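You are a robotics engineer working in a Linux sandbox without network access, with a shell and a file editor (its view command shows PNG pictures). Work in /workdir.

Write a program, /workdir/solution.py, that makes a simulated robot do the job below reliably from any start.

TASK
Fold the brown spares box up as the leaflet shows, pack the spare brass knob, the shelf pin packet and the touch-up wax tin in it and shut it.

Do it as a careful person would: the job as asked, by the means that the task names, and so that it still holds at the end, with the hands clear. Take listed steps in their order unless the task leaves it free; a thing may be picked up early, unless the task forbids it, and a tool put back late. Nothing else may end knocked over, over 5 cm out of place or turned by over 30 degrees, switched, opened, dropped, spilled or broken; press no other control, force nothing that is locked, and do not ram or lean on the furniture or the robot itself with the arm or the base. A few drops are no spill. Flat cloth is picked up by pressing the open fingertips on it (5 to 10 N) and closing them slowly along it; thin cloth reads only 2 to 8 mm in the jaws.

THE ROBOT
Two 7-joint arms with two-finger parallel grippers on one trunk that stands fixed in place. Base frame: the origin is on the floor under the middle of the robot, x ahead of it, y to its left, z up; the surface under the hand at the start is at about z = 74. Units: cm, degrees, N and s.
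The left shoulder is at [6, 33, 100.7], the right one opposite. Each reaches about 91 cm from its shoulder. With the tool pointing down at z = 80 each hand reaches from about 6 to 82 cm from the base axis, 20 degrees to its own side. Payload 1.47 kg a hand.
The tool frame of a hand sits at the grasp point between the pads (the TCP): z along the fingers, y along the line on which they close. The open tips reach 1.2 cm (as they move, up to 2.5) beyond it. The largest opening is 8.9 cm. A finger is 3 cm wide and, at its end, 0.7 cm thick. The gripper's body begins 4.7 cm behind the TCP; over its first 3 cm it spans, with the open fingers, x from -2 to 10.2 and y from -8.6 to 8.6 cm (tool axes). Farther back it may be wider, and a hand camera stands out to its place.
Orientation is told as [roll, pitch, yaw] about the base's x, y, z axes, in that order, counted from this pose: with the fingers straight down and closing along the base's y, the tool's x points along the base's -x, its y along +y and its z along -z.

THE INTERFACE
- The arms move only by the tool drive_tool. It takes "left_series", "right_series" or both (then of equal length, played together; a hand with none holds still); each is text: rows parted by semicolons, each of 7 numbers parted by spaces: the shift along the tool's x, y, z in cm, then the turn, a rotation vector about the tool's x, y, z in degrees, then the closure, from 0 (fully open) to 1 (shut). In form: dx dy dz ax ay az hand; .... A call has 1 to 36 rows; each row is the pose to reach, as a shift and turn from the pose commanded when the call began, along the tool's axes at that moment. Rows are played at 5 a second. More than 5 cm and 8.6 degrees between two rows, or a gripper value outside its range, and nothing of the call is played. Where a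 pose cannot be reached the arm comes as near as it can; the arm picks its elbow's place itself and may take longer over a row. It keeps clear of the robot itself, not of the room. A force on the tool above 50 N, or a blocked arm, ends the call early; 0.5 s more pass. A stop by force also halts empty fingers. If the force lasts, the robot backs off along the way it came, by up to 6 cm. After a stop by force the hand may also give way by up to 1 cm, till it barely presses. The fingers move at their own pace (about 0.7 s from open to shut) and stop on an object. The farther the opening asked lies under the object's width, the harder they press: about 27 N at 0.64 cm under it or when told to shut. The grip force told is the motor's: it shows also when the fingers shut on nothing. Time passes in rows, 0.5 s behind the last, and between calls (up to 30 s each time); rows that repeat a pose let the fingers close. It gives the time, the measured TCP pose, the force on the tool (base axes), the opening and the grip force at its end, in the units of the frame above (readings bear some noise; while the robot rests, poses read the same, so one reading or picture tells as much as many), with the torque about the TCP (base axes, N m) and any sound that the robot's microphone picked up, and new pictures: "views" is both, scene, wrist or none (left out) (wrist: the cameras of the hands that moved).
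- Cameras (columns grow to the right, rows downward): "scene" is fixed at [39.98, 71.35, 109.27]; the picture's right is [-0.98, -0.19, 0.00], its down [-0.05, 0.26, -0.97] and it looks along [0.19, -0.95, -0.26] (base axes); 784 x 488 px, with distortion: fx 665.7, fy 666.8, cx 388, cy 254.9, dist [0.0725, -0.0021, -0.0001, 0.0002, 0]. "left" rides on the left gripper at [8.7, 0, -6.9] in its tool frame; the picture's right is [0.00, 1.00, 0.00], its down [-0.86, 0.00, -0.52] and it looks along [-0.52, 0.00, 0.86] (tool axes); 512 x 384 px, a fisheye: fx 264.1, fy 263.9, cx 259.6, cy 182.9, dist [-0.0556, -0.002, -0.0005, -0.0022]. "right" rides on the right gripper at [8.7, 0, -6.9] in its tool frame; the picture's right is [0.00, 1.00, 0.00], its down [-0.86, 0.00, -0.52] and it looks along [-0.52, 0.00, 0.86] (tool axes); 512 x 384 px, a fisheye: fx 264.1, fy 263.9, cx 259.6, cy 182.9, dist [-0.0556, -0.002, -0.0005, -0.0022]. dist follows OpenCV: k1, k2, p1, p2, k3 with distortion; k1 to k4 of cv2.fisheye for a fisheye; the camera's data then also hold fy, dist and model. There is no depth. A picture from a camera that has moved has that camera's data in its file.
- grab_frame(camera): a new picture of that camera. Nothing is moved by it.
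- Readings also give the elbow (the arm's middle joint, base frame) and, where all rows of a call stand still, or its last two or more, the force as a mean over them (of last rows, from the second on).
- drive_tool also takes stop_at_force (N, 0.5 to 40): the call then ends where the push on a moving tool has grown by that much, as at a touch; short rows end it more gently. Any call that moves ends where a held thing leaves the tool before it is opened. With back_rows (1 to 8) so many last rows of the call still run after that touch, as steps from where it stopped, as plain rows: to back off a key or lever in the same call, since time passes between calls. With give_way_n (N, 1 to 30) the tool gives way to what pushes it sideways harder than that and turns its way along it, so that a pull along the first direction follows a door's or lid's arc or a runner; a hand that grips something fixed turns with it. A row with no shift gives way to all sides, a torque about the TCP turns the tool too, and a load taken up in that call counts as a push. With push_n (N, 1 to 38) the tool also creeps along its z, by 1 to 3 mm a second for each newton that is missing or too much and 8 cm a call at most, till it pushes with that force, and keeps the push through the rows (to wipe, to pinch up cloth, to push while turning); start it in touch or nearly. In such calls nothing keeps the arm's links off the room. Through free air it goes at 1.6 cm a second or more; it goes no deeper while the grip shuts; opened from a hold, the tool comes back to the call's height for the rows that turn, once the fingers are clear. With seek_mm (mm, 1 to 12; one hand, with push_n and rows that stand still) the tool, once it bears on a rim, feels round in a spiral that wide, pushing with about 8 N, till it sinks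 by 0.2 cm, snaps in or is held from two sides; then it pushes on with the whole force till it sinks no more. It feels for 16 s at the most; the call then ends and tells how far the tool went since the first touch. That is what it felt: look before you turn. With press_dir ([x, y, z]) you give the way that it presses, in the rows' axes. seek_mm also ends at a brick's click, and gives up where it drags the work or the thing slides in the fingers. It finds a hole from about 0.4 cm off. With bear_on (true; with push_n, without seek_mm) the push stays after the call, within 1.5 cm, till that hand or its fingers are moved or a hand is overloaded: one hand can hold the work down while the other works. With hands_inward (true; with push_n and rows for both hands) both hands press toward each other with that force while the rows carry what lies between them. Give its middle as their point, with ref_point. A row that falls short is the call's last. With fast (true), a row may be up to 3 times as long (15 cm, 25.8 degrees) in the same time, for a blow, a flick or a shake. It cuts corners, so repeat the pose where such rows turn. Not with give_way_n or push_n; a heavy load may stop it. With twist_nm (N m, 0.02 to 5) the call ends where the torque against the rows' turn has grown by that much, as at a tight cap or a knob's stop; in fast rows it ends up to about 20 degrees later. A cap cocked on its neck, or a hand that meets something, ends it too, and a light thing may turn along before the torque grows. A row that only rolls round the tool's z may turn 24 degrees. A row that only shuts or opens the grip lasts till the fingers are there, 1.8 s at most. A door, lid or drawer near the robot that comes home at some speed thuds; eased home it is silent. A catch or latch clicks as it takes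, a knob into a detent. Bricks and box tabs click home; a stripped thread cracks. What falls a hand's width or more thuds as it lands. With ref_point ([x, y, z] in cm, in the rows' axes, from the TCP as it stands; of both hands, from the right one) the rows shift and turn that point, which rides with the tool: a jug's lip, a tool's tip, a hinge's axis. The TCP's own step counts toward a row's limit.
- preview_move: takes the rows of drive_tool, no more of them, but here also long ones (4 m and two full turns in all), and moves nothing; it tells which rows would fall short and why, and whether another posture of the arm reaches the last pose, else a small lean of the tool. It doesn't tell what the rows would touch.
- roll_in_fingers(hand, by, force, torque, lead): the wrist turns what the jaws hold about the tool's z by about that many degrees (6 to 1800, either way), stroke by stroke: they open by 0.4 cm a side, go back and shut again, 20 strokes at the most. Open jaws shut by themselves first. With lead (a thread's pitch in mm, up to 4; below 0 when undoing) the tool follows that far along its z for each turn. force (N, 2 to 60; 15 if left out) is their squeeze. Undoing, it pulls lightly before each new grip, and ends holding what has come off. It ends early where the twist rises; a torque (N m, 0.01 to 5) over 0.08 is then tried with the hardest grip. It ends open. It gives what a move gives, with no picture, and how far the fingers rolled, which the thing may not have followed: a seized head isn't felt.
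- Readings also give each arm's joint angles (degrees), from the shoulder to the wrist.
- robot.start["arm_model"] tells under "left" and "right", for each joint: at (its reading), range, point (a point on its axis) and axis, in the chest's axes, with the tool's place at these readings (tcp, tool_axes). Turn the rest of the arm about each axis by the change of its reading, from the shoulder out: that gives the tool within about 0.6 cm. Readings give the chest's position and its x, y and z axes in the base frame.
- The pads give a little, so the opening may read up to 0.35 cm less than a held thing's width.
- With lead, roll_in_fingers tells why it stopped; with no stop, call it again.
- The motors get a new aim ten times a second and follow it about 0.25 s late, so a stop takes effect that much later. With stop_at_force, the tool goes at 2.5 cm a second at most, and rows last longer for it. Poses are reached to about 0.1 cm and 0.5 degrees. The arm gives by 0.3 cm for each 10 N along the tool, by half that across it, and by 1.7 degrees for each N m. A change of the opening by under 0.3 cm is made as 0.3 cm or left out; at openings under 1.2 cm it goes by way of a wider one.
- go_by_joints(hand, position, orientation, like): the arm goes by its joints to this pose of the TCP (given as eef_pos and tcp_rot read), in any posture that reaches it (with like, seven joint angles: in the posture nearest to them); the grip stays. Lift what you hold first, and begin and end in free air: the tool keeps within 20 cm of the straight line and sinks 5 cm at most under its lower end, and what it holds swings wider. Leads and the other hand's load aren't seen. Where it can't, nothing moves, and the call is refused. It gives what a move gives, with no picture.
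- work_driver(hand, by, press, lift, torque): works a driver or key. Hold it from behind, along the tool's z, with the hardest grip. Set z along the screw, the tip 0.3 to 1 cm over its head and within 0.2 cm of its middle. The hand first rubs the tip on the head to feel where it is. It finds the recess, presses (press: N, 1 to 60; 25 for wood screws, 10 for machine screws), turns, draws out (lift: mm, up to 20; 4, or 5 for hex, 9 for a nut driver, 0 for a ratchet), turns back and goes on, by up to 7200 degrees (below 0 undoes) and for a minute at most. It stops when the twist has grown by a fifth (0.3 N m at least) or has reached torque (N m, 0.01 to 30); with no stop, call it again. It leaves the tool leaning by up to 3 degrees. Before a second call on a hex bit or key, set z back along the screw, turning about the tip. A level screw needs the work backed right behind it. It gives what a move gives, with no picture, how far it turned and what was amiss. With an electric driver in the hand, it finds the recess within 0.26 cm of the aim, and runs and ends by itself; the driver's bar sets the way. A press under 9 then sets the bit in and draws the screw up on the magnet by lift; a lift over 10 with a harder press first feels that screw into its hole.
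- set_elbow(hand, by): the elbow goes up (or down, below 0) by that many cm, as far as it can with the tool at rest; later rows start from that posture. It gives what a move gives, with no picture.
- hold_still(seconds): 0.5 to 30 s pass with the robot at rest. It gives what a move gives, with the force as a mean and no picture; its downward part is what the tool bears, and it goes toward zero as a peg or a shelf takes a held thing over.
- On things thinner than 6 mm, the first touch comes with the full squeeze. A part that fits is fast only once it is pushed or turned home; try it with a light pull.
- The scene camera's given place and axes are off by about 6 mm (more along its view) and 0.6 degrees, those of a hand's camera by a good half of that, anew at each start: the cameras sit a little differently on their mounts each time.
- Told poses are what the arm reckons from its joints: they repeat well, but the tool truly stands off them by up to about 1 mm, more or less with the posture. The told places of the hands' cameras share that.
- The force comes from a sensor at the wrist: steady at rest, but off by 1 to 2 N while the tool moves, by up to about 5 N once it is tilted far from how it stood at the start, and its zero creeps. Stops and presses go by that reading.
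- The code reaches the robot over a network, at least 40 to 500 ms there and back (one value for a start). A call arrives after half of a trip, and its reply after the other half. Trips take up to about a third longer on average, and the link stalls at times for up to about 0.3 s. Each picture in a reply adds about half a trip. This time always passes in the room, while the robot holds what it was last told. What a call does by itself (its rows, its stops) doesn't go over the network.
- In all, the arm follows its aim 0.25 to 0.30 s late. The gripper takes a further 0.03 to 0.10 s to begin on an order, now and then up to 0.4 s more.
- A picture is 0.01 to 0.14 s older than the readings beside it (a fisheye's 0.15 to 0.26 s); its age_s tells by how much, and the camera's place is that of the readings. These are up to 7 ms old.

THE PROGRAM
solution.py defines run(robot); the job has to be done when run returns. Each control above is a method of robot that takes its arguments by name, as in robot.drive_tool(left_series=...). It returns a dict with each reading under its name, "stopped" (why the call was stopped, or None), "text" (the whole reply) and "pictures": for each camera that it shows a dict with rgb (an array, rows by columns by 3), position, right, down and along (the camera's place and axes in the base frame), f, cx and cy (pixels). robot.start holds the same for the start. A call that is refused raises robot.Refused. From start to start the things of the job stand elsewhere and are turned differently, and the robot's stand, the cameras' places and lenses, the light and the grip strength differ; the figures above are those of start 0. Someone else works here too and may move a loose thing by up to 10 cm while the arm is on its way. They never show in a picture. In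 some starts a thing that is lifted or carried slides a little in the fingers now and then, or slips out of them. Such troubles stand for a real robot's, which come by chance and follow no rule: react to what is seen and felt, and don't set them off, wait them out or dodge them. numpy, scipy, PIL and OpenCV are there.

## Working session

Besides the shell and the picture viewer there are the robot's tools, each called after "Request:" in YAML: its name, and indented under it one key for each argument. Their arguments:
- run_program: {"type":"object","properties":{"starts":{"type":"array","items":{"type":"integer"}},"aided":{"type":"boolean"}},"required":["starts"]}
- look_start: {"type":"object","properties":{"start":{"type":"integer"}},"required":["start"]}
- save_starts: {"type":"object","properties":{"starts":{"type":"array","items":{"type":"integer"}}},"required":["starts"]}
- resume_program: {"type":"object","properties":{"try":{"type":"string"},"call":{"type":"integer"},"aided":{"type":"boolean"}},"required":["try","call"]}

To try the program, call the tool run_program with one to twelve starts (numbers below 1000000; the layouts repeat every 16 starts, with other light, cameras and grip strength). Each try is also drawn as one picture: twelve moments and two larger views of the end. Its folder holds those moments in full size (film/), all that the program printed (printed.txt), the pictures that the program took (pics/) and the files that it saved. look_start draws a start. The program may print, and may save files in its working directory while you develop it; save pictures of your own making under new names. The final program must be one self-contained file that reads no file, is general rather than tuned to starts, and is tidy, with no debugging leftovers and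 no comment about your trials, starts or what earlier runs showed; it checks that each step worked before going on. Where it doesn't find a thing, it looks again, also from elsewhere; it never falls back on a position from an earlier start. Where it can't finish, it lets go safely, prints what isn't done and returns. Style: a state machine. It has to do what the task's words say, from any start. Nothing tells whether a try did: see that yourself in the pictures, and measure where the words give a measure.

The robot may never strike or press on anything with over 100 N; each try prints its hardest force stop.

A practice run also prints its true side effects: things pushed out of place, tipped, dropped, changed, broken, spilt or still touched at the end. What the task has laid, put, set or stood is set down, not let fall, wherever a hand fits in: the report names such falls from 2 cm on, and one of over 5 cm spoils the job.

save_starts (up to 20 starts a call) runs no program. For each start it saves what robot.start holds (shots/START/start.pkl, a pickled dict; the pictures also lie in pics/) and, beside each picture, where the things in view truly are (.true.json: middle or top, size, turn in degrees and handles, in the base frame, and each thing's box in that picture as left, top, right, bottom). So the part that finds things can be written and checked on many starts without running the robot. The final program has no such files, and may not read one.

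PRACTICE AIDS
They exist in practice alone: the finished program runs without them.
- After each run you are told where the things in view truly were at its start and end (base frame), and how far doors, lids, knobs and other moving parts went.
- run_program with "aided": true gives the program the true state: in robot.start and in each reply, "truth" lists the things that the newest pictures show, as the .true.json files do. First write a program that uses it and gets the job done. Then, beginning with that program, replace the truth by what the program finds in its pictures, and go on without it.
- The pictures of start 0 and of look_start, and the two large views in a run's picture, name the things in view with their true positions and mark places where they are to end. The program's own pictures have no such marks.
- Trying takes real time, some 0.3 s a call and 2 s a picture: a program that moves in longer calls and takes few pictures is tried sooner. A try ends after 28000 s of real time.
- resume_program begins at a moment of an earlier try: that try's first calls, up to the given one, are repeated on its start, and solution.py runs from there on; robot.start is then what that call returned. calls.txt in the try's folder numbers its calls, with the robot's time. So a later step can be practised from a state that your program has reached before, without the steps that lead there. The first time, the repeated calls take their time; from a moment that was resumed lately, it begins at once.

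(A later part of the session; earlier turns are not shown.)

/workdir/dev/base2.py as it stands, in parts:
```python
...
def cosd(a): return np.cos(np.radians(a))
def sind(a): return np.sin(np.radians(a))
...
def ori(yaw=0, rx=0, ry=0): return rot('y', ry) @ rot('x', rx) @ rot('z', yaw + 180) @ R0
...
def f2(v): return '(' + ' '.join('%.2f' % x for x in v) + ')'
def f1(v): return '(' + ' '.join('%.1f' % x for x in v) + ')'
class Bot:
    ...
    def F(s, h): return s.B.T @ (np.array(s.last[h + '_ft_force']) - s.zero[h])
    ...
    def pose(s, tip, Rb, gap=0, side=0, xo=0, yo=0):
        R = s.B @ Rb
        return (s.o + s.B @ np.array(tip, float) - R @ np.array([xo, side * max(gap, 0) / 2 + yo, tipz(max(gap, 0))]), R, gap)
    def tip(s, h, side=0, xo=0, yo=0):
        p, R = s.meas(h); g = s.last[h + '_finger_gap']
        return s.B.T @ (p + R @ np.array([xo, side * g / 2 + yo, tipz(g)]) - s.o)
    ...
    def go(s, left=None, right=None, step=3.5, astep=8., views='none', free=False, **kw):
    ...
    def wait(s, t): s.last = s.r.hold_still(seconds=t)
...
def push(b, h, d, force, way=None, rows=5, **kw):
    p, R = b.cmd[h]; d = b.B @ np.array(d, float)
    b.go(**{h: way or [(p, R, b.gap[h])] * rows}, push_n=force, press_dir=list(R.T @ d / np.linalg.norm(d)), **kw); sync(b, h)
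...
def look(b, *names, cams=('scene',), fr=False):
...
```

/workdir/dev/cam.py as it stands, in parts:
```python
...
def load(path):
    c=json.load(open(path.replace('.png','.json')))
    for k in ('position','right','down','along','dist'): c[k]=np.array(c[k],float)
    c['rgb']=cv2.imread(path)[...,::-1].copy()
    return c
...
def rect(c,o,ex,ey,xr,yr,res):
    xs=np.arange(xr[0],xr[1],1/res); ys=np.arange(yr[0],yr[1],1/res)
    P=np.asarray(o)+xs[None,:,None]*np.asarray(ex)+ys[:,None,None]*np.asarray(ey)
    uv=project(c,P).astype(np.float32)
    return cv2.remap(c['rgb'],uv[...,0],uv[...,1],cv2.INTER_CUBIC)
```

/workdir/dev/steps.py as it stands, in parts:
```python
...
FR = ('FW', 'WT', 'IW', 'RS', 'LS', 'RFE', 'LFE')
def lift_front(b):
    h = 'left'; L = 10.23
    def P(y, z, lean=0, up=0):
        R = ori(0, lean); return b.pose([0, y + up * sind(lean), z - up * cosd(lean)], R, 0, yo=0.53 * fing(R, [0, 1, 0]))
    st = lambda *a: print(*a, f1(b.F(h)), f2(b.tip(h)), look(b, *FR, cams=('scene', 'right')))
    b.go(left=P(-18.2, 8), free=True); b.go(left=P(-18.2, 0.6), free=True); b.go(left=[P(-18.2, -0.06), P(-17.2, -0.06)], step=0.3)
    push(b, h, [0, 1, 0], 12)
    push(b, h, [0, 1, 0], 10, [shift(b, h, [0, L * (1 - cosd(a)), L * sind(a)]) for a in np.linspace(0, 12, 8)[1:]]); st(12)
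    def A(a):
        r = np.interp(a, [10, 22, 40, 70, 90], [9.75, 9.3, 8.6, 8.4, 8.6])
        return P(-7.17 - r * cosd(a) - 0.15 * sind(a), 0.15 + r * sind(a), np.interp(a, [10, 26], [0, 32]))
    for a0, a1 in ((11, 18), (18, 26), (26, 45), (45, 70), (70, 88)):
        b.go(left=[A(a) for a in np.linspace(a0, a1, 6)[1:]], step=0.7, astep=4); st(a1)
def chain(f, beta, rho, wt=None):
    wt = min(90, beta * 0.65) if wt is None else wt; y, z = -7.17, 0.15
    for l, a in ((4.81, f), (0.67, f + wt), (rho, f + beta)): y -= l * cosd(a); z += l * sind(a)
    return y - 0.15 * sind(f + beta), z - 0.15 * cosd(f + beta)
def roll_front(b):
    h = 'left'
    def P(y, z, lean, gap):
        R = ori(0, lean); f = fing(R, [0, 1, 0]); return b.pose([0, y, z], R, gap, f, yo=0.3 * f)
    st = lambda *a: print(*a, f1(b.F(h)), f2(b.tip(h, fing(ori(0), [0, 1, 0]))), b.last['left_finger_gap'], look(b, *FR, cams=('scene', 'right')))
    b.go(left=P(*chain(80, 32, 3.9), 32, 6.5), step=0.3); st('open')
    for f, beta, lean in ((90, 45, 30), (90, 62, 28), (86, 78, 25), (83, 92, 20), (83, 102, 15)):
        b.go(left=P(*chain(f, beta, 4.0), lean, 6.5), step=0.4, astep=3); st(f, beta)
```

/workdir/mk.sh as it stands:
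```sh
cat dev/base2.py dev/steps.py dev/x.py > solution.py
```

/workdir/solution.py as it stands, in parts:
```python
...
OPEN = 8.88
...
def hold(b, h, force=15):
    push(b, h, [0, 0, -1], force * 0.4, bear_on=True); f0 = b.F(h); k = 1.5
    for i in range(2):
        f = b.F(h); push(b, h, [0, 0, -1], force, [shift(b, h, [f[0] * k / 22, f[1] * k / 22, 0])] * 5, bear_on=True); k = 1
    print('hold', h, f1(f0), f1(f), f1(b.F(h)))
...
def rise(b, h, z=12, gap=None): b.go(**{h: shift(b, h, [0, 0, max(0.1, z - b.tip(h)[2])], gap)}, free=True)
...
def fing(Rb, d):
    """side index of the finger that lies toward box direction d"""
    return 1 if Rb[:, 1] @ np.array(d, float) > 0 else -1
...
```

Request:
resume_program:
  try: "013_start8"
  call: 21
  aided: true

```text
start 8: the program ran to its end; ended at 207 s after 112 calls; force stops 0; side effects: spares box is still touched; picture: runs/021_start8/film.png
truly, at the start (base frame, cm): brown spares box middle [48.3, -14.8, 74.1], turned 169.0 degrees; spare brass knob middle [55.2, 18.6, 75.8], turned 115.0 degrees; brown spares box inside top [48.2, -14.9, 74.3], turned 169.0 degrees; shelf pin packet middle [48.1, 15.3, 75.3], turned 121.0 degrees; touch-up wax tin middle [41.1, 12.0, 75.3], turned 115.0 degrees; brown spares box right side middle [37.9, -12.7, 74.1], turned to -0.0 degrees (shut 90.0, open 0.0); brown spares box front wall middle [50.2, -5.4, 74.1], turned to -0.0 degrees (shut 90.0, open 0.0); spares dish middle [48.1, 15.3, 74.7], turned 115.0 degrees; brown spares box back wall middle [46.4, -24.1, 74.1], turned to -0.0 degrees (shut 90.0, open 0.0); brown spares box right front ear middle [39.9, -3.1, 74.1], turned to -0.0 degrees (shut 90.0, open 0.0); brown spares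 box right back ear middle [36.0, -22.0, 74.1], turned to 0.0 degrees (shut 90.0, open 0.0); brown spares box wall top middle [50.7, -2.7, 74.1], turned to -0.0 degrees (shut 90.0, open 0.0); brown spares box left side middle [58.6, -16.8, 74.1], turned to -0.0 degrees (shut 90.0, open 0.0); brown spares box inner wall middle [51.2, 0.0, 74.1], turned to 0.0 degrees (shut 90.0, open 0.0); brown spares box left front ear middle [60.5, -7.3, 74.1], turned to -0.0 degrees (shut 90.0, open 0.0); brown spares box left back ear middle [56.7, -26.2, 74.1], turned to 0.0 degrees (shut 90.0, open 0.0)
truly, at the end (base frame, cm): brown spares box middle [47.9, -14.4, 74.1], turned 169.0 degrees; spare brass knob middle [55.2, 18.6, 75.8], turned 115.0 degrees; brown spares box inside top [47.9, -14.6, 74.3], turned 169.0 degrees; shelf pin packet middle [48.1, 15.3, 75.3], turned 121.0 degrees; touch-up wax tin middle [41.1, 12.0, 75.3], turned 115.0 degrees; brown spares box back wall middle [46.1, -23.8, 74.1], turned to 0.0 degrees (shut 90.0, open 0.0); brown spares box left back ear middle [52.3, -22.3, 76.9], turned to 89.4 degrees (shut 90.0, open 0.0); brown spares box right front ear middle [43.7, -5.5, 76.9], turned to 66.3 degrees (shut 90.0, open 0.0); brown spares box front wall middle [49.8, -5.0, 74.2], turned to 0.1 degrees (shut 90.0, open 0.0); brown spares box right back ear middle [40.9, -20.1, 76.9], turned to 87.9 degrees (shut 90.0, open 0.0); brown spares box left front ear middle [55.3, -7.6, 76.9], turned to 63.9 degrees (shut 90.0, open 0.0); brown spares box wall top middle [50.3, -2.4, 74.2], turned to 11.6 degrees (shut 90.0, open 0.0); brown spares box left side middle [56.3, -16.1, 76.5], turned to 81.3 degrees (shut 90.0, open 0.0); brown spares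 box right side middle [39.6, -12.8, 76.5], turned to 81.7 degrees (shut 90.0, open 0.0); brown spares box inner wall middle [50.8, 0.2, 74.8], turned to 0.2 degrees (shut 90.0, open 0.0); brown spares box lid middle [44.3, -32.7, 74.1], turned to -0.0 degrees (shut 90.0, open 0.0)
truly, parts that move: brown spares box right side turns from 90 (shut) to 0 (open) degrees: -0 at the start, -0 to 142.6 on the way, 81.7 at the end; brown spares box front wall turns from 90 (shut) to 0 (open) degrees: -0 at the start, -1.1 to 6.2 on the way, 0.1 at the end; brown spares box back wall turns from 90 (shut) to 0 (open) degrees: -0 at the start, -0.7 to 0.4 on the way, 0 at the end; brown spares box right front ear turns from 90 (shut) to 0 (open) degrees: -0 at the start, -12.9 to 113.8 on the way, 66.3 at the end; brown spares box right back ear turns from 90 (shut) to 0 (open) degrees: 0 at the start, -13.1 to 150 on the way, 87.9 at the end; brown spares box wall top turns from 90 (shut) to 0 (open) degrees: -0 at the start, -0 to 32.6 on the way, 11.6 at the end; brown spares box left side turns from 90 (shut) to 0 (open) degrees: -0 at the start, -0 to 142 on the way, 81.3 at the end; brown spares box inner wall turns from 90 (shut) to 0 (open) degrees: 0 at the start, 0 to 15.1 on the way, 0.2 at the end
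8.3, -14.6, 74.1] 169.0 0 [11.0, 48.3, 36.1, 86.3, -12.1, 43.2, -57.5]
RFE (-0.6 -0.6 0.4) 4.58 0.3 RFE=114 RS=81 box=[48.3, -14.6, 74.1] 169.0 0
RFE RFE=66 RS=82 box=[48.3, -14.6, 74.1] 169.0 0
LFE (0.4 -0.6 0.1) 4.76 0.1 LFE=110 LS=81 box=[48.3, -14.6, 74.1] 169.0 0
LFE LFE=64 LS=81 box=[48.3, -14.5, 74.2] 169.0 0
BW=0 FW=-1 IW=0 L=1 LBE=0 LFE=64 LLW=0 LS=81 RBE=0 RFE=66 WT=0 box=[48.3, -14.5, 74.2] 169.0 0
hold left (3.4 -1.5 10.4) (6.5 -3.6 24.0) (1.6 -0.5 24.4)
BW=0 FW=0 IW=0 L=0 LBE=0 LFE=64 LS=81 RBE=0 RFE=66 RS=81 WT=0 box=[48.1, -14.7, 74.2] 169.0 0
RBE (-0.5 -0.3 0.2) 2.03 0.4 RBE=150 RS=90 box=[48.1, -14.7, 74.2] 169.0 0
RBE RBE=88 RS=82 box=[48.1, -14.7, 74.2] 169.0 0
LBE (0.1 0.8 -0.1) 1.89 0.4 LBE=153 LS=89 box=[48.1, -14.7, 74.2] 169.0 0
LBE LBE=89 LS=81 box=[48.1, -14.7, 74.2] 169.0 0
BW=0 FW=0 IW=0 LBE=89 LFE=64 LLW=0 LS=81 RBE=88 RFE=66 RS=82 WT=0 box=[48.1, -14.7, 74.2] 169.0 0
OFF left [-0.47  0.69 -0.85] (0.0 -0.1 0.1)
hold right (3.0 2.4 9.7) (5.0 2.3 26.0) (2.3 0.4 26.5)
BW=0 FW=0 IW=0 L=0 LBE=89 LFE=64 LS=81 RBE=88 RFE=66 RS=82 WT=0 box=[47.9, -14.4, 74.1] 169.0 0
12 (0.8 -9.3 1.0) (-0.08 -17.51 1.91) FW=4 IW=7 LFE=64 LS=81 RFE=66 RS=82 WT=7 box=[47.9, -14.4, 74.1] 169.0 0
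18 (0.0 -9.7 2.3) (-0.11 -16.83 3.13) FW=6 IW=14 LFE=64 LS=81 RFE=66 RS=82 WT=14 box=[47.9, -14.4, 74.1] 169.0 0
26 (-0.3 -6.6 2.6) (-0.08 -15.70 4.19) FW=4 IW=15 LFE=64 LS=81 RFE=66 RS=82 WT=33 box=[47.9, -14.5, 74.1] 169.0 0
45 (-0.0 -0.4 -0.3) (0.07 -13.25 6.13) FW=0 IW=0 LFE=64 LS=81 RFE=66 RS=82 WT=12 box=[47.9, -14.5, 74.1] 169.0 0
70 (-0.0 -0.4 0.0) (0.06 -10.13 7.96) FW=0 IW=0 LFE=64 LS=81 RFE=66 RS=82 WT=12 box=[47.9, -14.5, 74.1] 169.0 0
88 (-0.2 -0.2 -0.1) (0.04 -7.53 8.57) FW=0 IW=0 LFE=64 LS=81 RFE=66 RS=82 WT=12 box=[47.9, -14.5, 74.1] 169.0 0
open (-0.1 -0.3 -0.1) (0.10 -6.31 9.20) 6.44 FW=0 IW=0 LFE=64 LS=81 RFE=66 RS=82 WT=12 box=[47.9, -14.5, 74.1] 169.0 0
90 45 (-0.1 -0.4 -0.1) (-0.00 -3.85 8.50) 6.44 FW=0 IW=0 LFE=64 LS=81 RFE=66 RS=82 WT=12 box=[47.9, -14.4, 74.1] 169.0 0
90 62 (-0.1 -0.4 -0.2) (0.09 -2.95 7.45) 6.44 FW=0 IW=0 LFE=64 LS=81 RFE=66 RS=82 WT=12 box=[47.9, -14.4, 74.1] 169.0 0
86 78 (0.2 -0.4 -0.1) (0.06 -2.94 6.73) 6.44 FW=0 IW=0 LFE=64 LS=81 RFE=66 RS=82 WT=12 box=[47.9, -14.4, 74.1] 169.0 0
83 92 (-0.1 -0.3 -0.2) (0.05 -3.05 5.86) 6.44 FW=0 IW=0 LFE=64 LS=81 RFE=66 RS=82 WT=12 box=[47.9, -14.4, 74.1] 169.0 0
83 102 (-0.1 -0.4 -0.2) (0.03 -2.98 5.18) 6.44 FW=0 IW=0 LFE=64 LS=81 RFE=66 RS=82 WT=12 box=[47.9, -14.4, 74.1] 169.0 0
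```

```bash
cd /workdir; grep -n grab runs/021_start8/calls.txt | sed -n '16,24p' | tr '\n' ';'
python3 - <<'EOF'
s=open('/workdir/dev/steps.py').read()
a=s.index('def lift_front'); e=s.index('def chain(')
s=s[:a]+'''def lift_front(b):
    h = 'left'; L = 10.23
    def P(y, z, lean=0): return b.pose([0, y, z], ori(90, lean), 0, xo=1.5)
    st = lambda *a: print(*a, f1(b.F(h)), f2(b.tip(h, xo=1.5)), look(b, *FR, cams=('scene', 'right')))
    b.go(left=P(-18.2, 8), free=True); b.go(left=P(-18.2, 0.6), free=True); b.go(left=[P(-18.2, -0.05), P(-17.25, -0.05)], step=0.3); st('at')
    push(b, h, [0, 1, 0], 6); st('pushed')
    for z0, z1, l0, l1 in ((0, 1.0, 0, 10), (1.0, 2.1, 10, 35)):
        base = b.cmd[h][0] - P(-7.17 - np.sqrt(L * L - z0 * z0), z0, l0)[0]; base[2] = 0
        way = [P(-7.17 - np.sqrt(L * L - z * z), z, l) for z, l in zip(np.linspace(z0, z1, 7)[1:], np.linspace(l0, l1, 7)[1:])]
        push(b, h, [0, 1, 0], 6, [(p + base, R, g) for p, R, g in way]); st(z1)
    def A(a):
        r = np.interp(a, [12, 15, 25, 45, 70, 90], [10.0, 9.0, 8.3, 8.2, 8.4, 8.6])
        return P(-7.17 - r * cosd(a) - 0.15 * sind(a), 0.15 + r * sind(a), np.interp(a, [12, 15], [40, 48]))
    for a0, a1 in ((12, 16), (16, 26), (26, 45), (45, 70), (70, 88)):
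        b.go(left=[A(a) for a in np.linspace(a0, a1, 6)[1:]], step=0.7, astep=4); st(a1)
    b.wait(5)
    b.go(left=[A(70), P(-16, 9, 35)], step=1.5, free=True); st('rest')
'''+s[e:]
s=s.replace("    b.go(left=P(*chain(80, 32, 3.9), 32, 6.5), step=0.3); st('open')","    b.go(left=P(-16.5, 8, 32, 6.5), free=True); b.go(left=[P(*chain(f, 20, 3.6), 32, 6.5) for f in (45, 55, 65, 75)] + [P(*chain(82, 30, 3.9), 32, 6.5)], step=0.8); st('open')")
open('/workdir/dev/steps.py','w').write(s)
EOF
cat > dev/x.py <<'EOF'
def run(robot):
    b = Bot(robot); print(look(b, fr=True))
    lift_front(b); roll_front(b)
EOF
sh mk.sh
```

```text
70:70 125.8 s grab_frame;74:74 135.3 s grab_frame;77:77 143.6 s grab_frame;81:81 152.4 s grab_frame;84:84 160.7 s grab_frame;85:85 160.8 s grab_frame;93:93 177.1 s grab_frame;99:99 185.9 s grab_frame;100:100 186.0 s grab_frame;
```

Request:
resume_program:
  try: "021_start8"
  call: 92
  aided: true

```text
start 8: the program ran to its end; ended at 224 s after 53 calls; force stops 0; side effects: spares box is still touched; spares box inner is still touched; picture: runs/022_start8/film.png
truly, at the start (base frame, cm): brown spares box middle [48.3, -14.8, 74.1], turned 169.0 degrees; spare brass knob middle [55.2, 18.6, 75.8], turned 115.0 degrees; brown spares box inside top [48.2, -14.9, 74.3], turned 169.0 degrees; shelf pin packet middle [48.1, 15.3, 75.3], turned 121.0 degrees; touch-up wax tin middle [41.1, 12.0, 75.3], turned 115.0 degrees; brown spares box right side middle [37.9, -12.7, 74.1], turned to -0.0 degrees (shut 90.0, open 0.0); brown spares box front wall middle [50.2, -5.4, 74.1], turned to -0.0 degrees (shut 90.0, open 0.0); spares dish middle [48.1, 15.3, 74.7], turned 115.0 degrees; brown spares box back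 wall middle [46.4, -24.1, 74.1], turned to -0.0 degrees (shut 90.0, open 0.0); brown spares box right front ear middle [39.9, -3.1, 74.1], turned to -0.0 degrees (shut 90.0, open 0.0); brown spares box right back ear middle [36.0, -22.0, 74.1], turned to 0.0 degrees (shut 90.0, open 0.0); brown spares box wall top middle [50.7, -2.7, 74.1], turned to -0.0 degrees (shut 90.0, open 0.0); brown spares box left side middle [58.6, -16.8, 74.1], turned to -0.0 degrees (shut 90.0, open 0.0); brown spares box inner wall middle [51.2, 0.0, 74.1], turned to 0.0 degrees (shut 90.0, open 0.0); brown spares box left front ear middle [60.5, -7.3, 74.1], turned to -0.0 degrees (shut 90.0, open 0.0); brown spares box left back ear middle [56.7, -26.2, 74.1], turned to 0.0 degrees (shut 90.0, open 0.0)
truly, at the end (base frame, cm): brown spares box middle [47.9, -14.4, 74.1], turned 169.0 degrees; brown spares box inside top [47.9, -14.5, 74.3], turned 169.0 degrees; shelf pin packet middle [48.1, 15.3, 75.3], turned 121.0 degrees; touch-up wax tin middle [41.1, 12.0, 75.3], turned 115.0 degrees; brown spares box wall top middle [49.8, -5.2, 78.8], turned to 3.2 degrees (shut 90.0, open 0.0); brown spares box inner wall middle [49.9, -4.4, 81.4], turned to 2.7 degrees (shut 90.0, open 0.0); brown spares box front wall middle [49.5, -6.4, 76.3], turned to 65.0 degrees (shut 90.0, open 0.0); brown spares box back wall middle [46.1, -23.8, 74.1], turned to 0.0 degrees (shut 90.0, open 0.0); brown spares box right front ear middle [43.2, -5.9, 77.4], turned to 79.2 degrees (shut 90.0, open 0.0); brown spares box left front ear middle [55.6, -8.4, 77.4], turned to 78.7 degrees (shut 90.0, open 0.0); brown spares box left back ear middle [53.0, -22.4, 77.4], turned to 88.9 degrees (shut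 90.0, open 0.0); brown spares box right back ear middle [40.3, -19.9, 77.3], turned to 87.5 degrees (shut 90.0, open 0.0); brown spares box left side middle [56.8, -16.1, 76.4], turned to 68.7 degrees (shut 90.0, open 0.0); brown spares box right side middle [39.1, -12.6, 76.4], turned to 69.9 degrees (shut 90.0, open 0.0); brown spares box lid middle [44.3, -32.6, 74.1], turned to -0.0 degrees (shut 90.0, open 0.0); brown spares box left lid wing middle [53.6, -34.8, 74.2], turned to 0.0 degrees (shut 90.0, open 0.0)
truly, parts that move: brown spares box right side turns from 90 (shut) to 0 (open) degrees: -0 at the start, -0 to 142.5 on the way, 69.9 at the end; brown spares box front wall turns from 90 (shut) to 0 (open) degrees: -0 at the start, -0.8 to 82.2 on the way, 65 at the end; brown spares box back wall turns from 90 (shut) to 0 (open) degrees: -0 at the start, -0.4 to 0.3 on the way, 0 at the end; brown spares box right front ear turns from 90 (shut) to 0 (open) degrees: -0 at the start, -12.6 to 114 on the way, 79.2 at the end; brown spares box right back ear turns from 90 (shut) to 0 (open) degrees: 0 at the start, -12.9 to 149.4 on the way, 87.5 at the end; brown spares box wall top turns from 90 (shut) to 0 (open) degrees: -0 at the start, -0 to 8.8 on the way, 3.2 at the end; brown spares box left side turns from 90 (shut) to 0 (open) degrees: -0 at the start, -0 to 141.7 on the way, 68.7 at the end; brown spares box inner wall turns from 90 (shut) to 0 (open) degrees: 0 at the start, 0 to 7.6 on the way, 2.7 at the end
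BW=0 FW=0 IW=0 L=0 LBE=89 LFE=65 LS=81 RBE=88 RFE=66 RS=82 WT=0 box=[47.9, -14.3, 74.1] 169.0 0
at (-0.1 -1.5 2.3) (0.02 -17.29 0.01) FW=0 IW=0 LFE=65 LS=81 RFE=66 RS=82 WT=0 box=[47.9, -14.3, 74.1] 169.0 0
pushed (2.3 -5.2 4.0) (-0.00 -17.22 -0.01) FW=0 IW=0 LFE=65 LS=81 RFE=66 RS=82 WT=0 box=[47.9, -14.3, 74.1] 169.0 0
1.0 (0.8 -8.0 0.0) (-0.05 -17.16 0.81) FW=3 IW=1 LFE=65 LS=81 RFE=66 RS=82 WT=2 box=[47.9, -14.3, 74.1] 169.0 0
2.1 (-0.1 -3.0 -0.9) (-0.03 -16.21 2.34) FW=11 IW=6 LFE=65 LS=81 RFE=66 RS=82 WT=7 box=[47.9, -14.4, 74.1] 169.0 0
16 (-0.5 -2.1 -1.1) (-0.01 -15.83 2.65) FW=13 IW=6 LFE=65 LS=81 RFE=66 RS=82 WT=7 box=[47.9, -14.4, 74.1] 169.0 0
26 (-1.1 -1.4 -1.6) (0.01 -14.74 3.85) FW=21 IW=8 LFE=65 LS=81 RFE=66 RS=82 WT=9 box=[47.9, -14.4, 74.1] 169.0 0
45 (-1.0 -2.2 -1.1) (0.00 -13.11 6.01) FW=39 IW=8 LFE=68 LS=74 RFE=70 RS=76 WT=9 box=[47.9, -14.4, 74.1] 169.0 0
70 (-0.6 -1.4 -0.8) (-0.08 -10.22 8.11) FW=64 IW=6 LFE=78 LS=70 RFE=79 RS=71 WT=8 box=[47.9, -14.4, 74.1] 169.0 0
88 (0.5 -1.7 0.2) (-0.03 -7.57 8.75) FW=82 IW=6 LFE=86 LS=70 RFE=87 RS=71 WT=7 box=[47.9, -14.4, 74.1] 169.0 0
rest (0.0 0.0 0.0) (0.05 -15.96 9.04) FW=45 IW=1 LFE=68 LS=70 RFE=69 RS=71 WT=1 box=[47.9, -14.4, 74.1] 169.0 0
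open (-0.0 -0.4 -0.2) (0.02 -6.69 8.99) 6.44 FW=49 IW=1 LFE=70 LS=69 RFE=71 RS=70 WT=2 box=[47.9, -14.4, 74.1] 169.0 0
90 45 (0.5 -1.1 -0.1) (0.07 -4.41 8.29) 6.44 FW=60 IW=1 LFE=76 LS=69 RFE=77 RS=70 WT=2 box=[47.9, -14.4, 74.1] 169.0 0
90 62 (-0.4 -1.8 0.0) (0.02 -3.59 7.30) 6.47 FW=64 IW=1 LFE=78 LS=69 RFE=78 RS=70 WT=2 box=[47.9, -14.4, 74.1] 169.0 0
86 78 (0.2 -0.8 -0.2) (-0.00 -3.50 6.48) 6.44 FW=62 IW=2 LFE=77 LS=69 RFE=78 RS=70 WT=2 box=[47.9, -14.4, 74.1] 169.0 0
83 92 (0.1 -0.9 0.2) (0.01 -3.63 5.66) 6.44 FW=62 IW=2 LFE=78 LS=69 RFE=78 RS=70 WT=3 box=[47.9, -14.4, 74.1] 169.0 0
83 102 (0.2 -0.9 0.0) (0.04 -3.51 4.93) 6.44 FW=65 IW=3 LFE=79 LS=69 RFE=79 RS=70 WT=3 box=[47.9, -14.4, 74.1] 169.0 0
```

```bash
cd /workdir; grep -n grab runs/022_start8/calls.txt | tail -16 | tr '\n' ';'
python3 - <<'EOF'
s=open('/workdir/dev/steps.py').read()
s=s.replace("b.go(left=P(-16.5, 8, 32, 6.5), free=True); b.go(left=[P(*chain(f, 20, 3.6), 32, 6.5) for f in (45, 55, 65, 75)] + [P(*chain(82, 30, 3.9), 32, 6.5)], step=0.8); st('open')",
"b.go(left=P(-17.5, 9, 32, 0), free=True); b.go(left=P(-16.5, 5, 32, 0), free=True); b.go(left=[P(*chain(f, 10, 2.9), 32, 0) for f in (35, 45, 55, 65)] + [P(*chain(82, 15, 3.5), 32, 6.5), P(*chain(88, 30, 3.8), 32, 6.5)], step=0.8); st('open')")
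open('/workdir/dev/steps.py','w').write(s)
EOF
cat > dev/x.py <<'EOF'
def run(robot):
    b = Bot(robot); print(look(b, fr=True))
    roll_front(b)
EOF
sh mk.sh
```

```text
121:121 201.8 s grab_frame;122:122 201.9 s grab_frame;125:125 209.6 s grab_frame;126:126 209.7 s grab_frame;129:129 216.3 s grab_frame;130:130 216.4 s grab_frame;132:132 218.3 s grab_frame;133:133 218.5 s grab_frame;135:135 220.0 s grab_frame;136:136 220.2 s grab_frame;138:138 221.3 s grab_frame;139:139 221.4 s grab_frame;141:141 222.6 s grab_frame;142:142 222.7 s grab_frame;144:144 223.8 s grab_frame;145:145 224.0 s grab_frame;
```

Request:
resume_program:
  try: "022_start8"
  call: 124
  aided: true

```text
start 8: the program ran to its end; ended at 225 s after 21 calls; force stops 0; side effects: spares box is still touched; spares box inner is still touched; picture: runs/023_start8/film.png
truly, at the start (base frame, cm): brown spares box middle [48.3, -14.8, 74.1], turned 169.0 degrees; spare brass knob middle [55.2, 18.6, 75.8], turned 115.0 degrees; brown spares box inside top [48.2, -14.9, 74.3], turned 169.0 degrees; shelf pin packet middle [48.1, 15.3, 75.3], turned 121.0 degrees; touch-up wax tin middle [41.1, 12.0, 75.3], turned 115.0 degrees; brown spares box right side middle [37.9, -12.7, 74.1], turned to -0.0 degrees (shut 90.0, open 0.0); brown spares box front wall middle [50.2, -5.4, 74.1], turned to -0.0 degrees (shut 90.0, open 0.0); spares dish middle [48.1, 15.3, 74.7], turned 115.0 degrees; brown spares box back wall middle [46.4, -24.1, 74.1], turned to -0.0 degrees (shut 90.0, open 0.0); brown spares box right front ear middle [39.9, -3.1, 74.1], turned to -0.0 degrees (shut 90.0, open 0.0); brown spares box right back ear middle [36.0, -22.0, 74.1], turned to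 0.0 degrees (shut 90.0, open 0.0); brown spares box wall top middle [50.7, -2.7, 74.1], turned to -0.0 degrees (shut 90.0, open 0.0); brown spares box left side middle [58.6, -16.8, 74.1], turned to -0.0 degrees (shut 90.0, open 0.0); brown spares box inner wall middle [51.2, 0.0, 74.1], turned to 0.0 degrees (shut 90.0, open 0.0); brown spares box left front ear middle [60.5, -7.3, 74.1], turned to -0.0 degrees (shut 90.0, open 0.0); brown spares box left back ear middle [56.7, -26.2, 74.1], turned to 0.0 degrees (shut 90.0, open 0.0)
truly, at the end (base frame, cm): brown spares box middle [47.9, -14.4, 74.1], turned 169.0 degrees; spare brass knob middle [55.2, 18.6, 75.8], turned 115.0 degrees; brown spares box inside top [47.9, -14.5, 74.3], turned 169.0 degrees; shelf pin packet middle [48.1, 15.3, 75.3], turned 121.0 degrees; touch-up wax tin middle [41.1, 12.0, 75.3], turned 115.0 degrees; brown spares box wall top middle [49.2, -8.2, 79.1], turned to 51.3 degrees (shut 90.0, open 0.0); brown spares box inner wall middle [48.7, -10.7, 79.9], turned to 17.0 degrees (shut 90.0, open 0.0); brown spares box front wall middle [49.3, -7.6, 76.6], turned to 97.0 degrees (shut 90.0, open 0.0); brown spares box back wall middle [46.1, -23.8, 74.1], turned to 0.0 degrees (shut 90.0, open 0.0); brown spares box left back ear middle [52.6, -22.3, 77.2], turned to 88.9 degrees (shut 90.0, open 0.0); brown spares box right back ear middle [40.5, -20.0, 77.2], turned to 87.5 degrees (shut 90.0, open 0.0); brown spares box right front ear middle [42.6, -8.1, 77.1], turned to 124.4 degrees (shut 90.0, open 0.0); brown spares box left front ear middle [55.3, -10.6, 77.1], turned to 124.4 degrees (shut 90.0, open 0.0); brown spares box left side middle [56.5, -16.1, 76.5], turned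 to 75.0 degrees (shut 90.0, open 0.0); brown spares box right side middle [39.3, -12.7, 76.5], turned to 75.0 degrees (shut 90.0, open 0.0); brown spares box lid middle [44.3, -32.6, 74.1], turned to -0.0 degrees (shut 90.0, open 0.0)
truly, parts that move: brown spares box right side turns from 90 (shut) to 0 (open) degrees: -0 at the start, -0 to 81.7 on the way, 75 at the end; brown spares box front wall turns from 90 (shut) to 0 (open) degrees: -0 at the start, -0 to 97.3 on the way, 97 at the end; brown spares box back wall turns from 90 (shut) to 0 (open) degrees: -0 at the start, -0 to -0 on the way, 0 at the end; brown spares box right front ear turns from 90 (shut) to 0 (open) degrees: -0 at the start, -0 to 124.4 on the way, 124.4 at the end; brown spares box right back ear turns from 90 (shut) to 0 (open) degrees: 0 at the start, 0 to 87.5 on the way, 87.5 at the end; brown spares box wall top turns from 90 (shut) to 0 (open) degrees: -0 at the start, -0 to 51.3 on the way, 51.3 at the end; brown spares box left side turns from 90 (shut) to 0 (open) degrees: -0 at the start, -0 to 81.1 on the way, 75 at the end; brown spares box inner wall turns from 90 (shut) to 0 (open) degrees: 0 at the start, 0 to 17 on the way, 17 at the end
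BW=0 FW=45 IW=1 L=0 LBE=89 LFE=68 LS=70 RBE=88 RFE=69 RS=71 WT=1 box=[47.9, -14.4, 74.1] 169.0 0
open (-0.8 -1.8 0.1) (0.03 -5.75 8.86) 6.44 FW=93 IW=8 LFE=98 LS=69 RFE=99 RS=70 WT=9 box=[47.9, -14.4, 74.1] 169.0 0
90 45 (-0.7 -1.9 2.7) (0.03 -4.30 8.50) 6.51 FW=96 IW=12 LFE=107 LS=69 RFE=108 RS=70 WT=14 box=[47.9, -14.4, 74.1] 169.0 0
90 62 (0.2 -1.5 4.5) (0.03 -3.42 7.64) 6.54 FW=97 IW=14 LFE=110 LS=69 RFE=110 RS=70 WT=28 box=[47.9, -14.4, 74.1] 169.0 0
86 78 (1.2 -1.5 5.8) (0.03 -3.31 6.98) 6.54 FW=97 IW=14 LFE=116 LS=71 RFE=116 RS=71 WT=39 box=[47.9, -14.4, 74.1] 169.0 0
83 92 (2.2 -1.0 8.4) (0.04 -3.25 6.40) 6.54 FW=97 IW=15 LFE=122 LS=73 RFE=121 RS=73 WT=48 box=[47.9, -14.4, 74.1] 169.0 0
83 102 (2.4 1.6 13.4) (0.02 -2.78 6.08) 6.68 FW=97 IW=17 LFE=124 LS=75 RFE=124 RS=75 WT=51 box=[47.9, -14.4, 74.1] 169.0 0
```

```bash
cd /workdir; ls runs/002_start0/pics runs/003_start3/pics runs/004_start8/pics | grep png | tr '\n' ' '; python3 - <<'EOF'
import sys,glob; sys.path.insert(0,'dev')
from cam import *
for f in sorted(glob.glob('runs/00[234]*/pics/*t.png')):
    c=load(f); print(f,np.round(c['position'],1),np.round(c['along'],2))
EOF
```

```text
000_left.png 000_right.png 000_scene.png 001_right.png 002_right.png 003_right.png 004_right.png 006_right.png 007_right.png 008_right.png 010_right.png 012_left.png 012_scene.png 014_left.png 014_scene.png 016_left.png 016_scene.png 018_left.png 018_scene.png 020_left.png 020_scene.png 022_left.png 022_scene.png 000_left.png 000_right.png 000_scene.png 026_left.png 026_scene.png 000_left.png 000_right.png 000_scene.png 014_scene.png 017_scene.png 020_scene.png 023_scene.png 024_right.png 024_scene.png 027_scene.png runs/002_start0/pics/000_left.png [ 34.4  17.3 106.7] [ 0.52 -0.   -0.86]
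runs/002_start0/pics/000_right.png [ 34.1 -17.6 112.7] [ 0.52 -0.   -0.85]
runs/002_start0/pics/001_right.png [ 56.3 -16.  100.5] [ 0.66  0.   -0.75]
runs/002_start0/pics/002_right.png [ 61.2 -14.   97.8] [ 0.83 -0.   -0.56]
runs/002_start0/pics/003_right.png [ 60.9 -17.9  95.8] [ 0.92 -0.   -0.4 ]
runs/002_start0/pics/004_right.png [60.9 -8.  95.9] [ 0.92  0.   -0.4 ]
runs/002_start0/pics/006_right.png [ 62.9 -13.   91.8] [ 0.92  0.   -0.4 ]
runs/002_start0/pics/007_right.png [57.6 -1.3 96.4] [ 0.34 -0.13 -0.93]
runs/002_start0/pics/008_right.png [ 53.  -13.4  96.4] [ 0.34 -0.13 -0.93]
runs/002_start0/pics/010_right.png [ 47.7 -27.4  96.4] [ 0.34 -0.13 -0.93]
runs/002_start0/pics/012_left.png [48.6  8.5 97. ] [ 0.09  0.5  -0.86]
runs/002_start0/pics/014_left.png [48.6  8.5 97. ] [ 0.09  0.5  -0.86]
runs/002_start0/pics/016_left.png [48.6  8.5 97. ] [ 0.09  0.5  -0.86]
runs/002_start0/pics/018_left.png [48.6  8.5 97. ] [ 0.09  0.5  -0.86]
runs/002_start0/pics/020_left.png [48.6  8.5 97. ] [ 0.09  0.5  -0.86]
runs/002_start0/pics/022_left.png [48.6  8.5 97. ] [ 0.09  0.5  -0.86]
runs/003_start3/pics/000_left.png [ 36.7  34.2 109.7] [ 0.52 -0.   -0.86]
runs/003_start3/pics/000_right.png [ 36.6  -9.6 104.5] [ 0.52 -0.   -0.86]
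runs/003_start3/pics/026_left.png [50.5  0.4 82.5] [ 0.53 -0.41 -0.74]
runs/004_start8/pics/000_left.png [ 38.1  28.6 107. ] [ 0.52  0.   -0.86]
runs/004_start8/pics/000_right.png [ 35.6 -13.3 108.4] [ 0.52  0.   -0.86]
runs/004_start8/pics/024_right.png [34.4 -7.2 87.3] [-0.1  -0.51 -0.85]
```

View /workdir/runs/023_start8/film/11_225s.png

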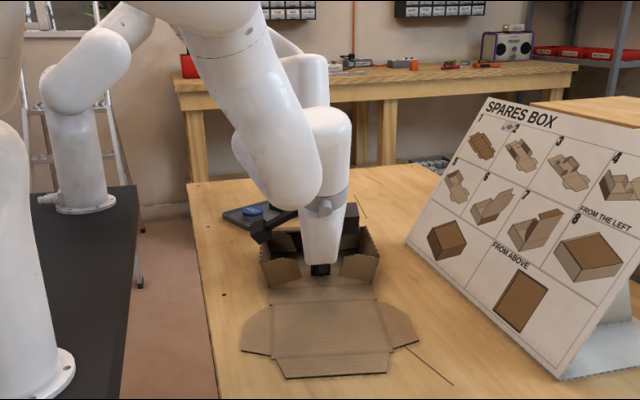

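```bash
cd /workdir; python3 - <<'EOF'
import sys; sys.path.insert(0,'dev')
from cam import *
a=np.radians(159); ex=np.array([np.cos(a),np.sin(a),0]); ey=np.array([-np.sin(a),np.cos(a),0]); o=np.array([60.2,-16.4,74.3])
res=30; T=[]
for n,yr in (('007',(-19,-2)),('008',(-2,14)),('010',(14,31))):
    c=load(f'runs/002_start0/pics/{n}_right.png'); T.append(rect(c,o,ey,ex,yr,(-14.5,14.5),res))
im=np.hstack(T)
for y in range(-18,31,2): cv2.line(im,(int((y+19)*res),0),(int((y+19)*res),12),(255,255,255),1); cv2.putText(im,str(y),(int((y+19)*res)-6,26),0,0.4,(255,255,255),1)
for x in range(-14,15,2): cv2.line(im,(0,int((x+14.5)*res)),(12,int((x+14.5)*res)),(255,255,255),1); cv2.putText(im,str(x),(14,int((x+14.5)*res)+4),0,0.4,(255,255,255),1)
cv2.imwrite('v/a.png',im[...,::-1])
EOF
```

```text
(no output)
```

View /workdir/v/a.png

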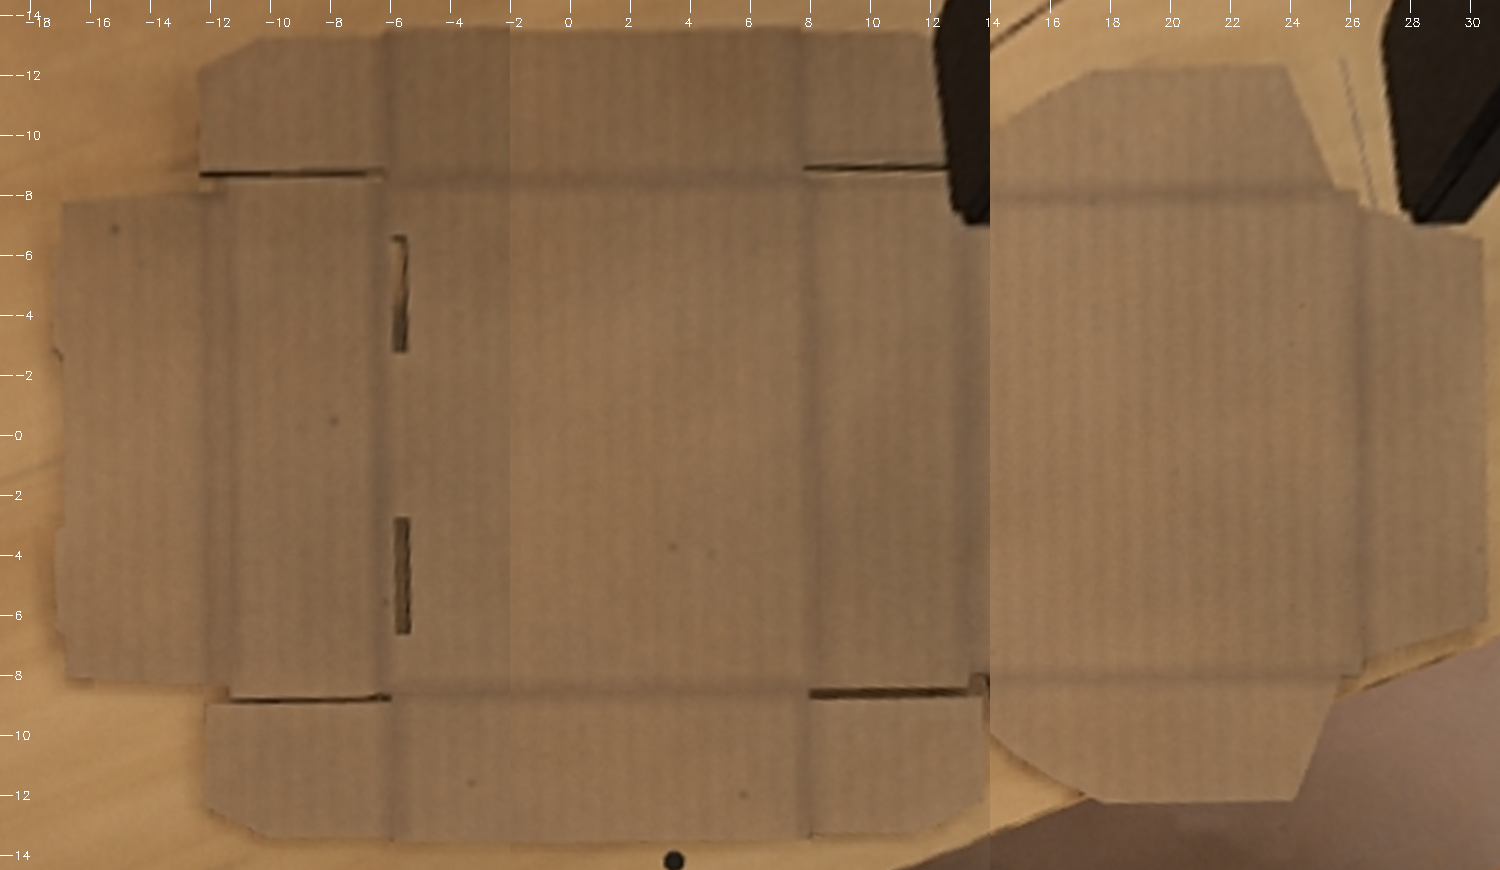

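```bash
cd /workdir
python3 - <<'EOF'
s=open('/workdir/dev/steps.py').read()
a=s.index('def roll_front')
s=s[:a]+'''def hold_ears(b):
    h = 'right'; R = ori(-90, -12)
    rise(b, h, 9); b.go(right=b.pose([0, 6.9, 9], R, OPEN), free=True); b.go(right=b.pose([0, 6.9, 6.2], R, OPEN), free=True)
    push(b, h, [0, 0, -1], 6, rows=8); print(f1(b.F(h)), f2(b.tip(h)), look(b, 'RS', 'LS', 'RBE', 'LBE'))
    t = b.tip(h) - [0, 0, 0.2]
    for g in (7.6, 6.4, 5.5):
        t = t - [0, 0, 0.35]; b.go(right=b.pose([0, 6.9, t[2]], R, g), step=0.2)
        push(b, h, [0, 0, -1], 8); t = b.tip(h) - [0, 0, 0.25]; print(g, f1(b.F(h)), f2(b.tip(h)), look(b, 'RS', 'LS', 'RBE', 'LBE'))
    hold(b, h, 20); print(f2(b.tip(h)), look(b, 'RS', 'LS', 'RBE', 'LBE'))
def roll_front(b):
    h = 'left'
    def P(y, z, lean, gap):
        R = ori(0, lean); f = fing(R, [0, 1, 0]); return b.pose([0, y, z], R, gap, f, yo=0.3 * f)
    st = lambda *a: print(*a, f1(b.F(h)), f2(b.tip(h, fing(ori(0), [0, 1, 0]))), b.last['left_finger_gap'], b.last['left_gripper_force'], look(b, *FR, cams=('scene', 'right')))
    b.go(left=P(-17.5, 9, 32, 0), free=True); b.go(left=P(-16.5, 5, 32, 0), free=True)
    b.go(left=[P(*chain(f, 10, 2.9), 32, 0) for f in (35, 45, 55, 65)] + [P(*chain(82, 15, 3.5), 32, 6.5), P(*chain(88, 30, 3.8), 32, 6.5)], step=0.8); st('open')
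    for f, beta, lean in ((90, 55, 28), (90, 78, 22), (88, 100, 15)):
        b.go(left=P(*chain(f, beta, 4.0), lean, 6.5), step=0.4, astep=3); st(f, beta)
    for beta, lean in ((120, 8), (140, 4), (155, 0)):
        y, z = chain(90, beta, 4.0); y += 0.2; b.go(left=P(y, z, lean, y - 0.3 + 7.35), step=0.3, astep=3); st(beta)
'''
open('/workdir/dev/steps.py','w').write(s)
EOF
cat > dev/x.py <<'EOF'
def run(robot):
    b = Bot(robot); print(look(b, fr=True))
    hold_ears(b); print(look(b, fr=True)); roll_front(b)
EOF
sh mk.sh
```

```text
(no output)
```

Request:
resume_program:
  try: "022_start8"
  call: 124
  aided: true

```text
start 8: the program ran to its end; ended at 249 s after 43 calls; force stops 0; side effects: spares box right back ear is still touched; spares box left back ear is still touched; picture: runs/024_start8/film.png
truly, at the start (base frame, cm): brown spares box middle [48.3, -14.8, 74.1], turned 169.0 degrees; spare brass knob middle [55.2, 18.6, 75.8], turned 115.0 degrees; brown spares box inside top [48.2, -14.9, 74.3], turned 169.0 degrees; shelf pin packet middle [48.1, 15.3, 75.3], turned 121.0 degrees; touch-up wax tin middle [41.1, 12.0, 75.3], turned 115.0 degrees; brown spares box right side middle [37.9, -12.7, 74.1], turned to -0.0 degrees (shut 90.0, open 0.0); brown spares box front wall middle [50.2, -5.4, 74.1], turned to -0.0 degrees (shut 90.0, open 0.0); spares dish middle [48.1, 15.3, 74.7], turned 115.0 degrees; brown spares box back wall middle [46.4, -24.1, 74.1], turned to -0.0 degrees (shut 90.0, open 0.0); brown spares box right front ear middle [39.9, -3.1, 74.1], turned to -0.0 degrees (shut 90.0, open 0.0); brown spares box right back ear middle [36.0, -22.0, 74.1], turned to 0.0 degrees (shut 90.0, open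 0.0); brown spares box wall top middle [50.7, -2.7, 74.1], turned to -0.0 degrees (shut 90.0, open 0.0); brown spares box left side middle [58.6, -16.8, 74.1], turned to -0.0 degrees (shut 90.0, open 0.0); brown spares box inner wall middle [51.2, 0.0, 74.1], turned to 0.0 degrees (shut 90.0, open 0.0); brown spares box left front ear middle [60.5, -7.3, 74.1], turned to -0.0 degrees (shut 90.0, open 0.0); brown spares box left back ear middle [56.7, -26.2, 74.1], turned to 0.0 degrees (shut 90.0, open 0.0)
truly, at the end (base frame, cm): brown spares box middle [47.6, -14.5, 74.2], turned 169.0 degrees; brown spares box inside top [47.6, -14.7, 74.4], turned 169.0 degrees; shelf pin packet middle [48.1, 15.3, 75.3], turned 121.0 degrees; touch-up wax tin middle [41.1, 12.0, 75.3], turned 115.0 degrees; brown spares box front wall middle [49.5, -5.1, 74.3], turned to -0.3 degrees (shut 90.0, open 0.0); brown spares box left back ear middle [51.5, -22.2, 76.4], turned to 90.0 degrees (shut 90.0, open 0.0); brown spares box back wall middle [45.8, -23.9, 74.2], turned to 0.8 degrees (shut 90.0, open 0.0); brown spares box left front ear middle [54.4, -7.9, 76.6], turned to 69.4 degrees (shut 90.0, open 0.0); brown spares box right front ear middle [43.9, -5.6, 76.6], turned to 66.6 degrees (shut 90.0, open 0.0); brown spares box right back ear middle [41.0, -20.3, 76.4], turned to 87.9 degrees (shut 90.0, open 0.0); brown spares box wall top middle [50.0, -2.4, 74.3], turned to 1.2 degrees (shut 90.0, open 0.0); brown spares box inner wall middle [50.6, 0.2, 74.4], turned to 1.2 degrees (shut 90.0, open 0.0); brown spares box left side middle [55.5, -16.1, 76.6], turned to 92.2 degrees (shut 90.0, open 0.0); brown spares box right side middle [39.7, -12.9, 76.6], turned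 to 92.2 degrees (shut 90.0, open 0.0); brown spares box lid middle [44.0, -32.8, 74.2], turned to -0.1 degrees (shut 90.0, open 0.0); brown spares box left lid wing middle [53.3, -34.9, 74.2], turned to 0.0 degrees (shut 90.0, open 0.0)
truly, parts that move: brown spares box right side turns from 90 (shut) to 0 (open) degrees: -0 at the start, -0 to 92.2 on the way, 92.2 at the end; brown spares box front wall turns from 90 (shut) to 0 (open) degrees: -0 at the start, -0.3 to 44.7 on the way, -0.3 at the end; brown spares box back wall turns from 90 (shut) to 0 (open) degrees: -0 at the start, -0 to 0.8 on the way, 0.8 at the end; brown spares box right front ear turns from 90 (shut) to 0 (open) degrees: -0 at the start, -0 to 72.7 on the way, 66.6 at the end; brown spares box right back ear turns from 90 (shut) to 0 (open) degrees: 0 at the start, 0 to 88 on the way, 87.9 at the end; brown spares box wall top turns from 90 (shut) to 0 (open) degrees: -0 at the start, -0 to 1.2 on the way, 1.2 at the end; brown spares box left side turns from 90 (shut) to 0 (open) degrees: -0 at the start, -0 to 92.2 on the way, 92.2 at the end; brown spares box inner wall turns from 90 (shut) to 0 (open) degrees: 0 at the start, 0 to 1.3 on the way, 1.2 at the end
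BW=0 FW=45 IW=1 L=0 LBE=89 LFE=68 LS=70 RBE=88 RFE=69 RS=71 WT=1 box=[47.9, -14.4, 74.1] 169.0 0
OFF right [-0.41 -0.13 -1.15] (-0.1 -0.6 -0.3)
(0.2 0.4 3.4) (-0.08 6.88 5.25) LBE=89 LS=74 RBE=88 RS=74 box=[47.6, -14.5, 74.1] 169.0 0
7.6 (0.0 0.0 5.3) (-0.06 6.94 4.53) LBE=88 LS=85 RBE=87 RS=84 box=[47.6, -14.5, 74.1] 169.0 0
6.4 (0.3 0.9 5.2) (-0.00 6.89 3.70) LBE=89 LS=92 RBE=88 RS=92 box=[47.6, -14.5, 74.1] 169.0 0
5.5 (-1.6 1.5 8.0) (-0.16 6.93 3.23) LBE=90 LS=92 RBE=88 RS=91 box=[47.6, -14.5, 74.2] 169.0 0
hold right (-1.8 1.7 7.8) (0.1 0.9 19.2) (0.2 1.0 19.8)
(-0.37 6.93 3.10) LBE=90 LS=92 RBE=88 RS=92 box=[47.6, -14.5, 74.2] 169.0 0
BW=0 FW=0 IW=1 L=0 LBE=90 LFE=70 LS=92 RBE=88 RFE=67 RS=92 WT=1 box=[47.6, -14.5, 74.2] 169.0 0
open (-0.2 0.2 -0.2) (-0.09 -5.76 8.85) 6.51 0.1 FW=0 IW=1 LFE=70 LS=92 RFE=67 RS=92 WT=1 box=[47.6, -14.5, 74.2] 169.0 0
90 55 (0.1 0.0 -0.2) (-0.07 -3.88 7.79) 6.51 0.1 FW=0 IW=1 LFE=69 LS=92 RFE=67 RS=92 WT=1 box=[47.6, -14.5, 74.2] 169.0 0
90 78 (0.2 -0.1 -0.3) (-0.11 -3.13 6.21) 6.51 0.1 FW=0 IW=1 LFE=69 LS=92 RFE=67 RS=92 WT=1 box=[47.6, -14.5, 74.2] 169.0 0
88 100 (0.4 -0.9 -0.4) (-0.03 -3.05 4.76) 6.51 0.0 FW=0 IW=1 LFE=69 LS=92 RFE=67 RS=92 WT=1 box=[47.6, -14.5, 74.2] 169.0 0
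120 (0.0 -0.1 -0.3) (-0.14 -3.14 3.15) 4.27 0.0 FW=0 IW=1 LFE=69 LS=92 RFE=67 RS=92 WT=1 box=[47.6, -14.5, 74.2] 169.0 0
140 (0.3 -0.0 -0.2) (-0.08 -3.94 1.95) 3.39 0.0 FW=0 IW=1 LFE=69 LS=92 RFE=67 RS=92 WT=1 box=[47.6, -14.5, 74.2] 169.0 0
155 (-0.1 -1.6 -0.1) (-0.15 -4.86 1.42) 2.59 0.0 FW=0 IW=1 LFE=69 LS=92 RFE=67 RS=92 WT=1 box=[47.6, -14.5, 74.2] 169.0 1
```

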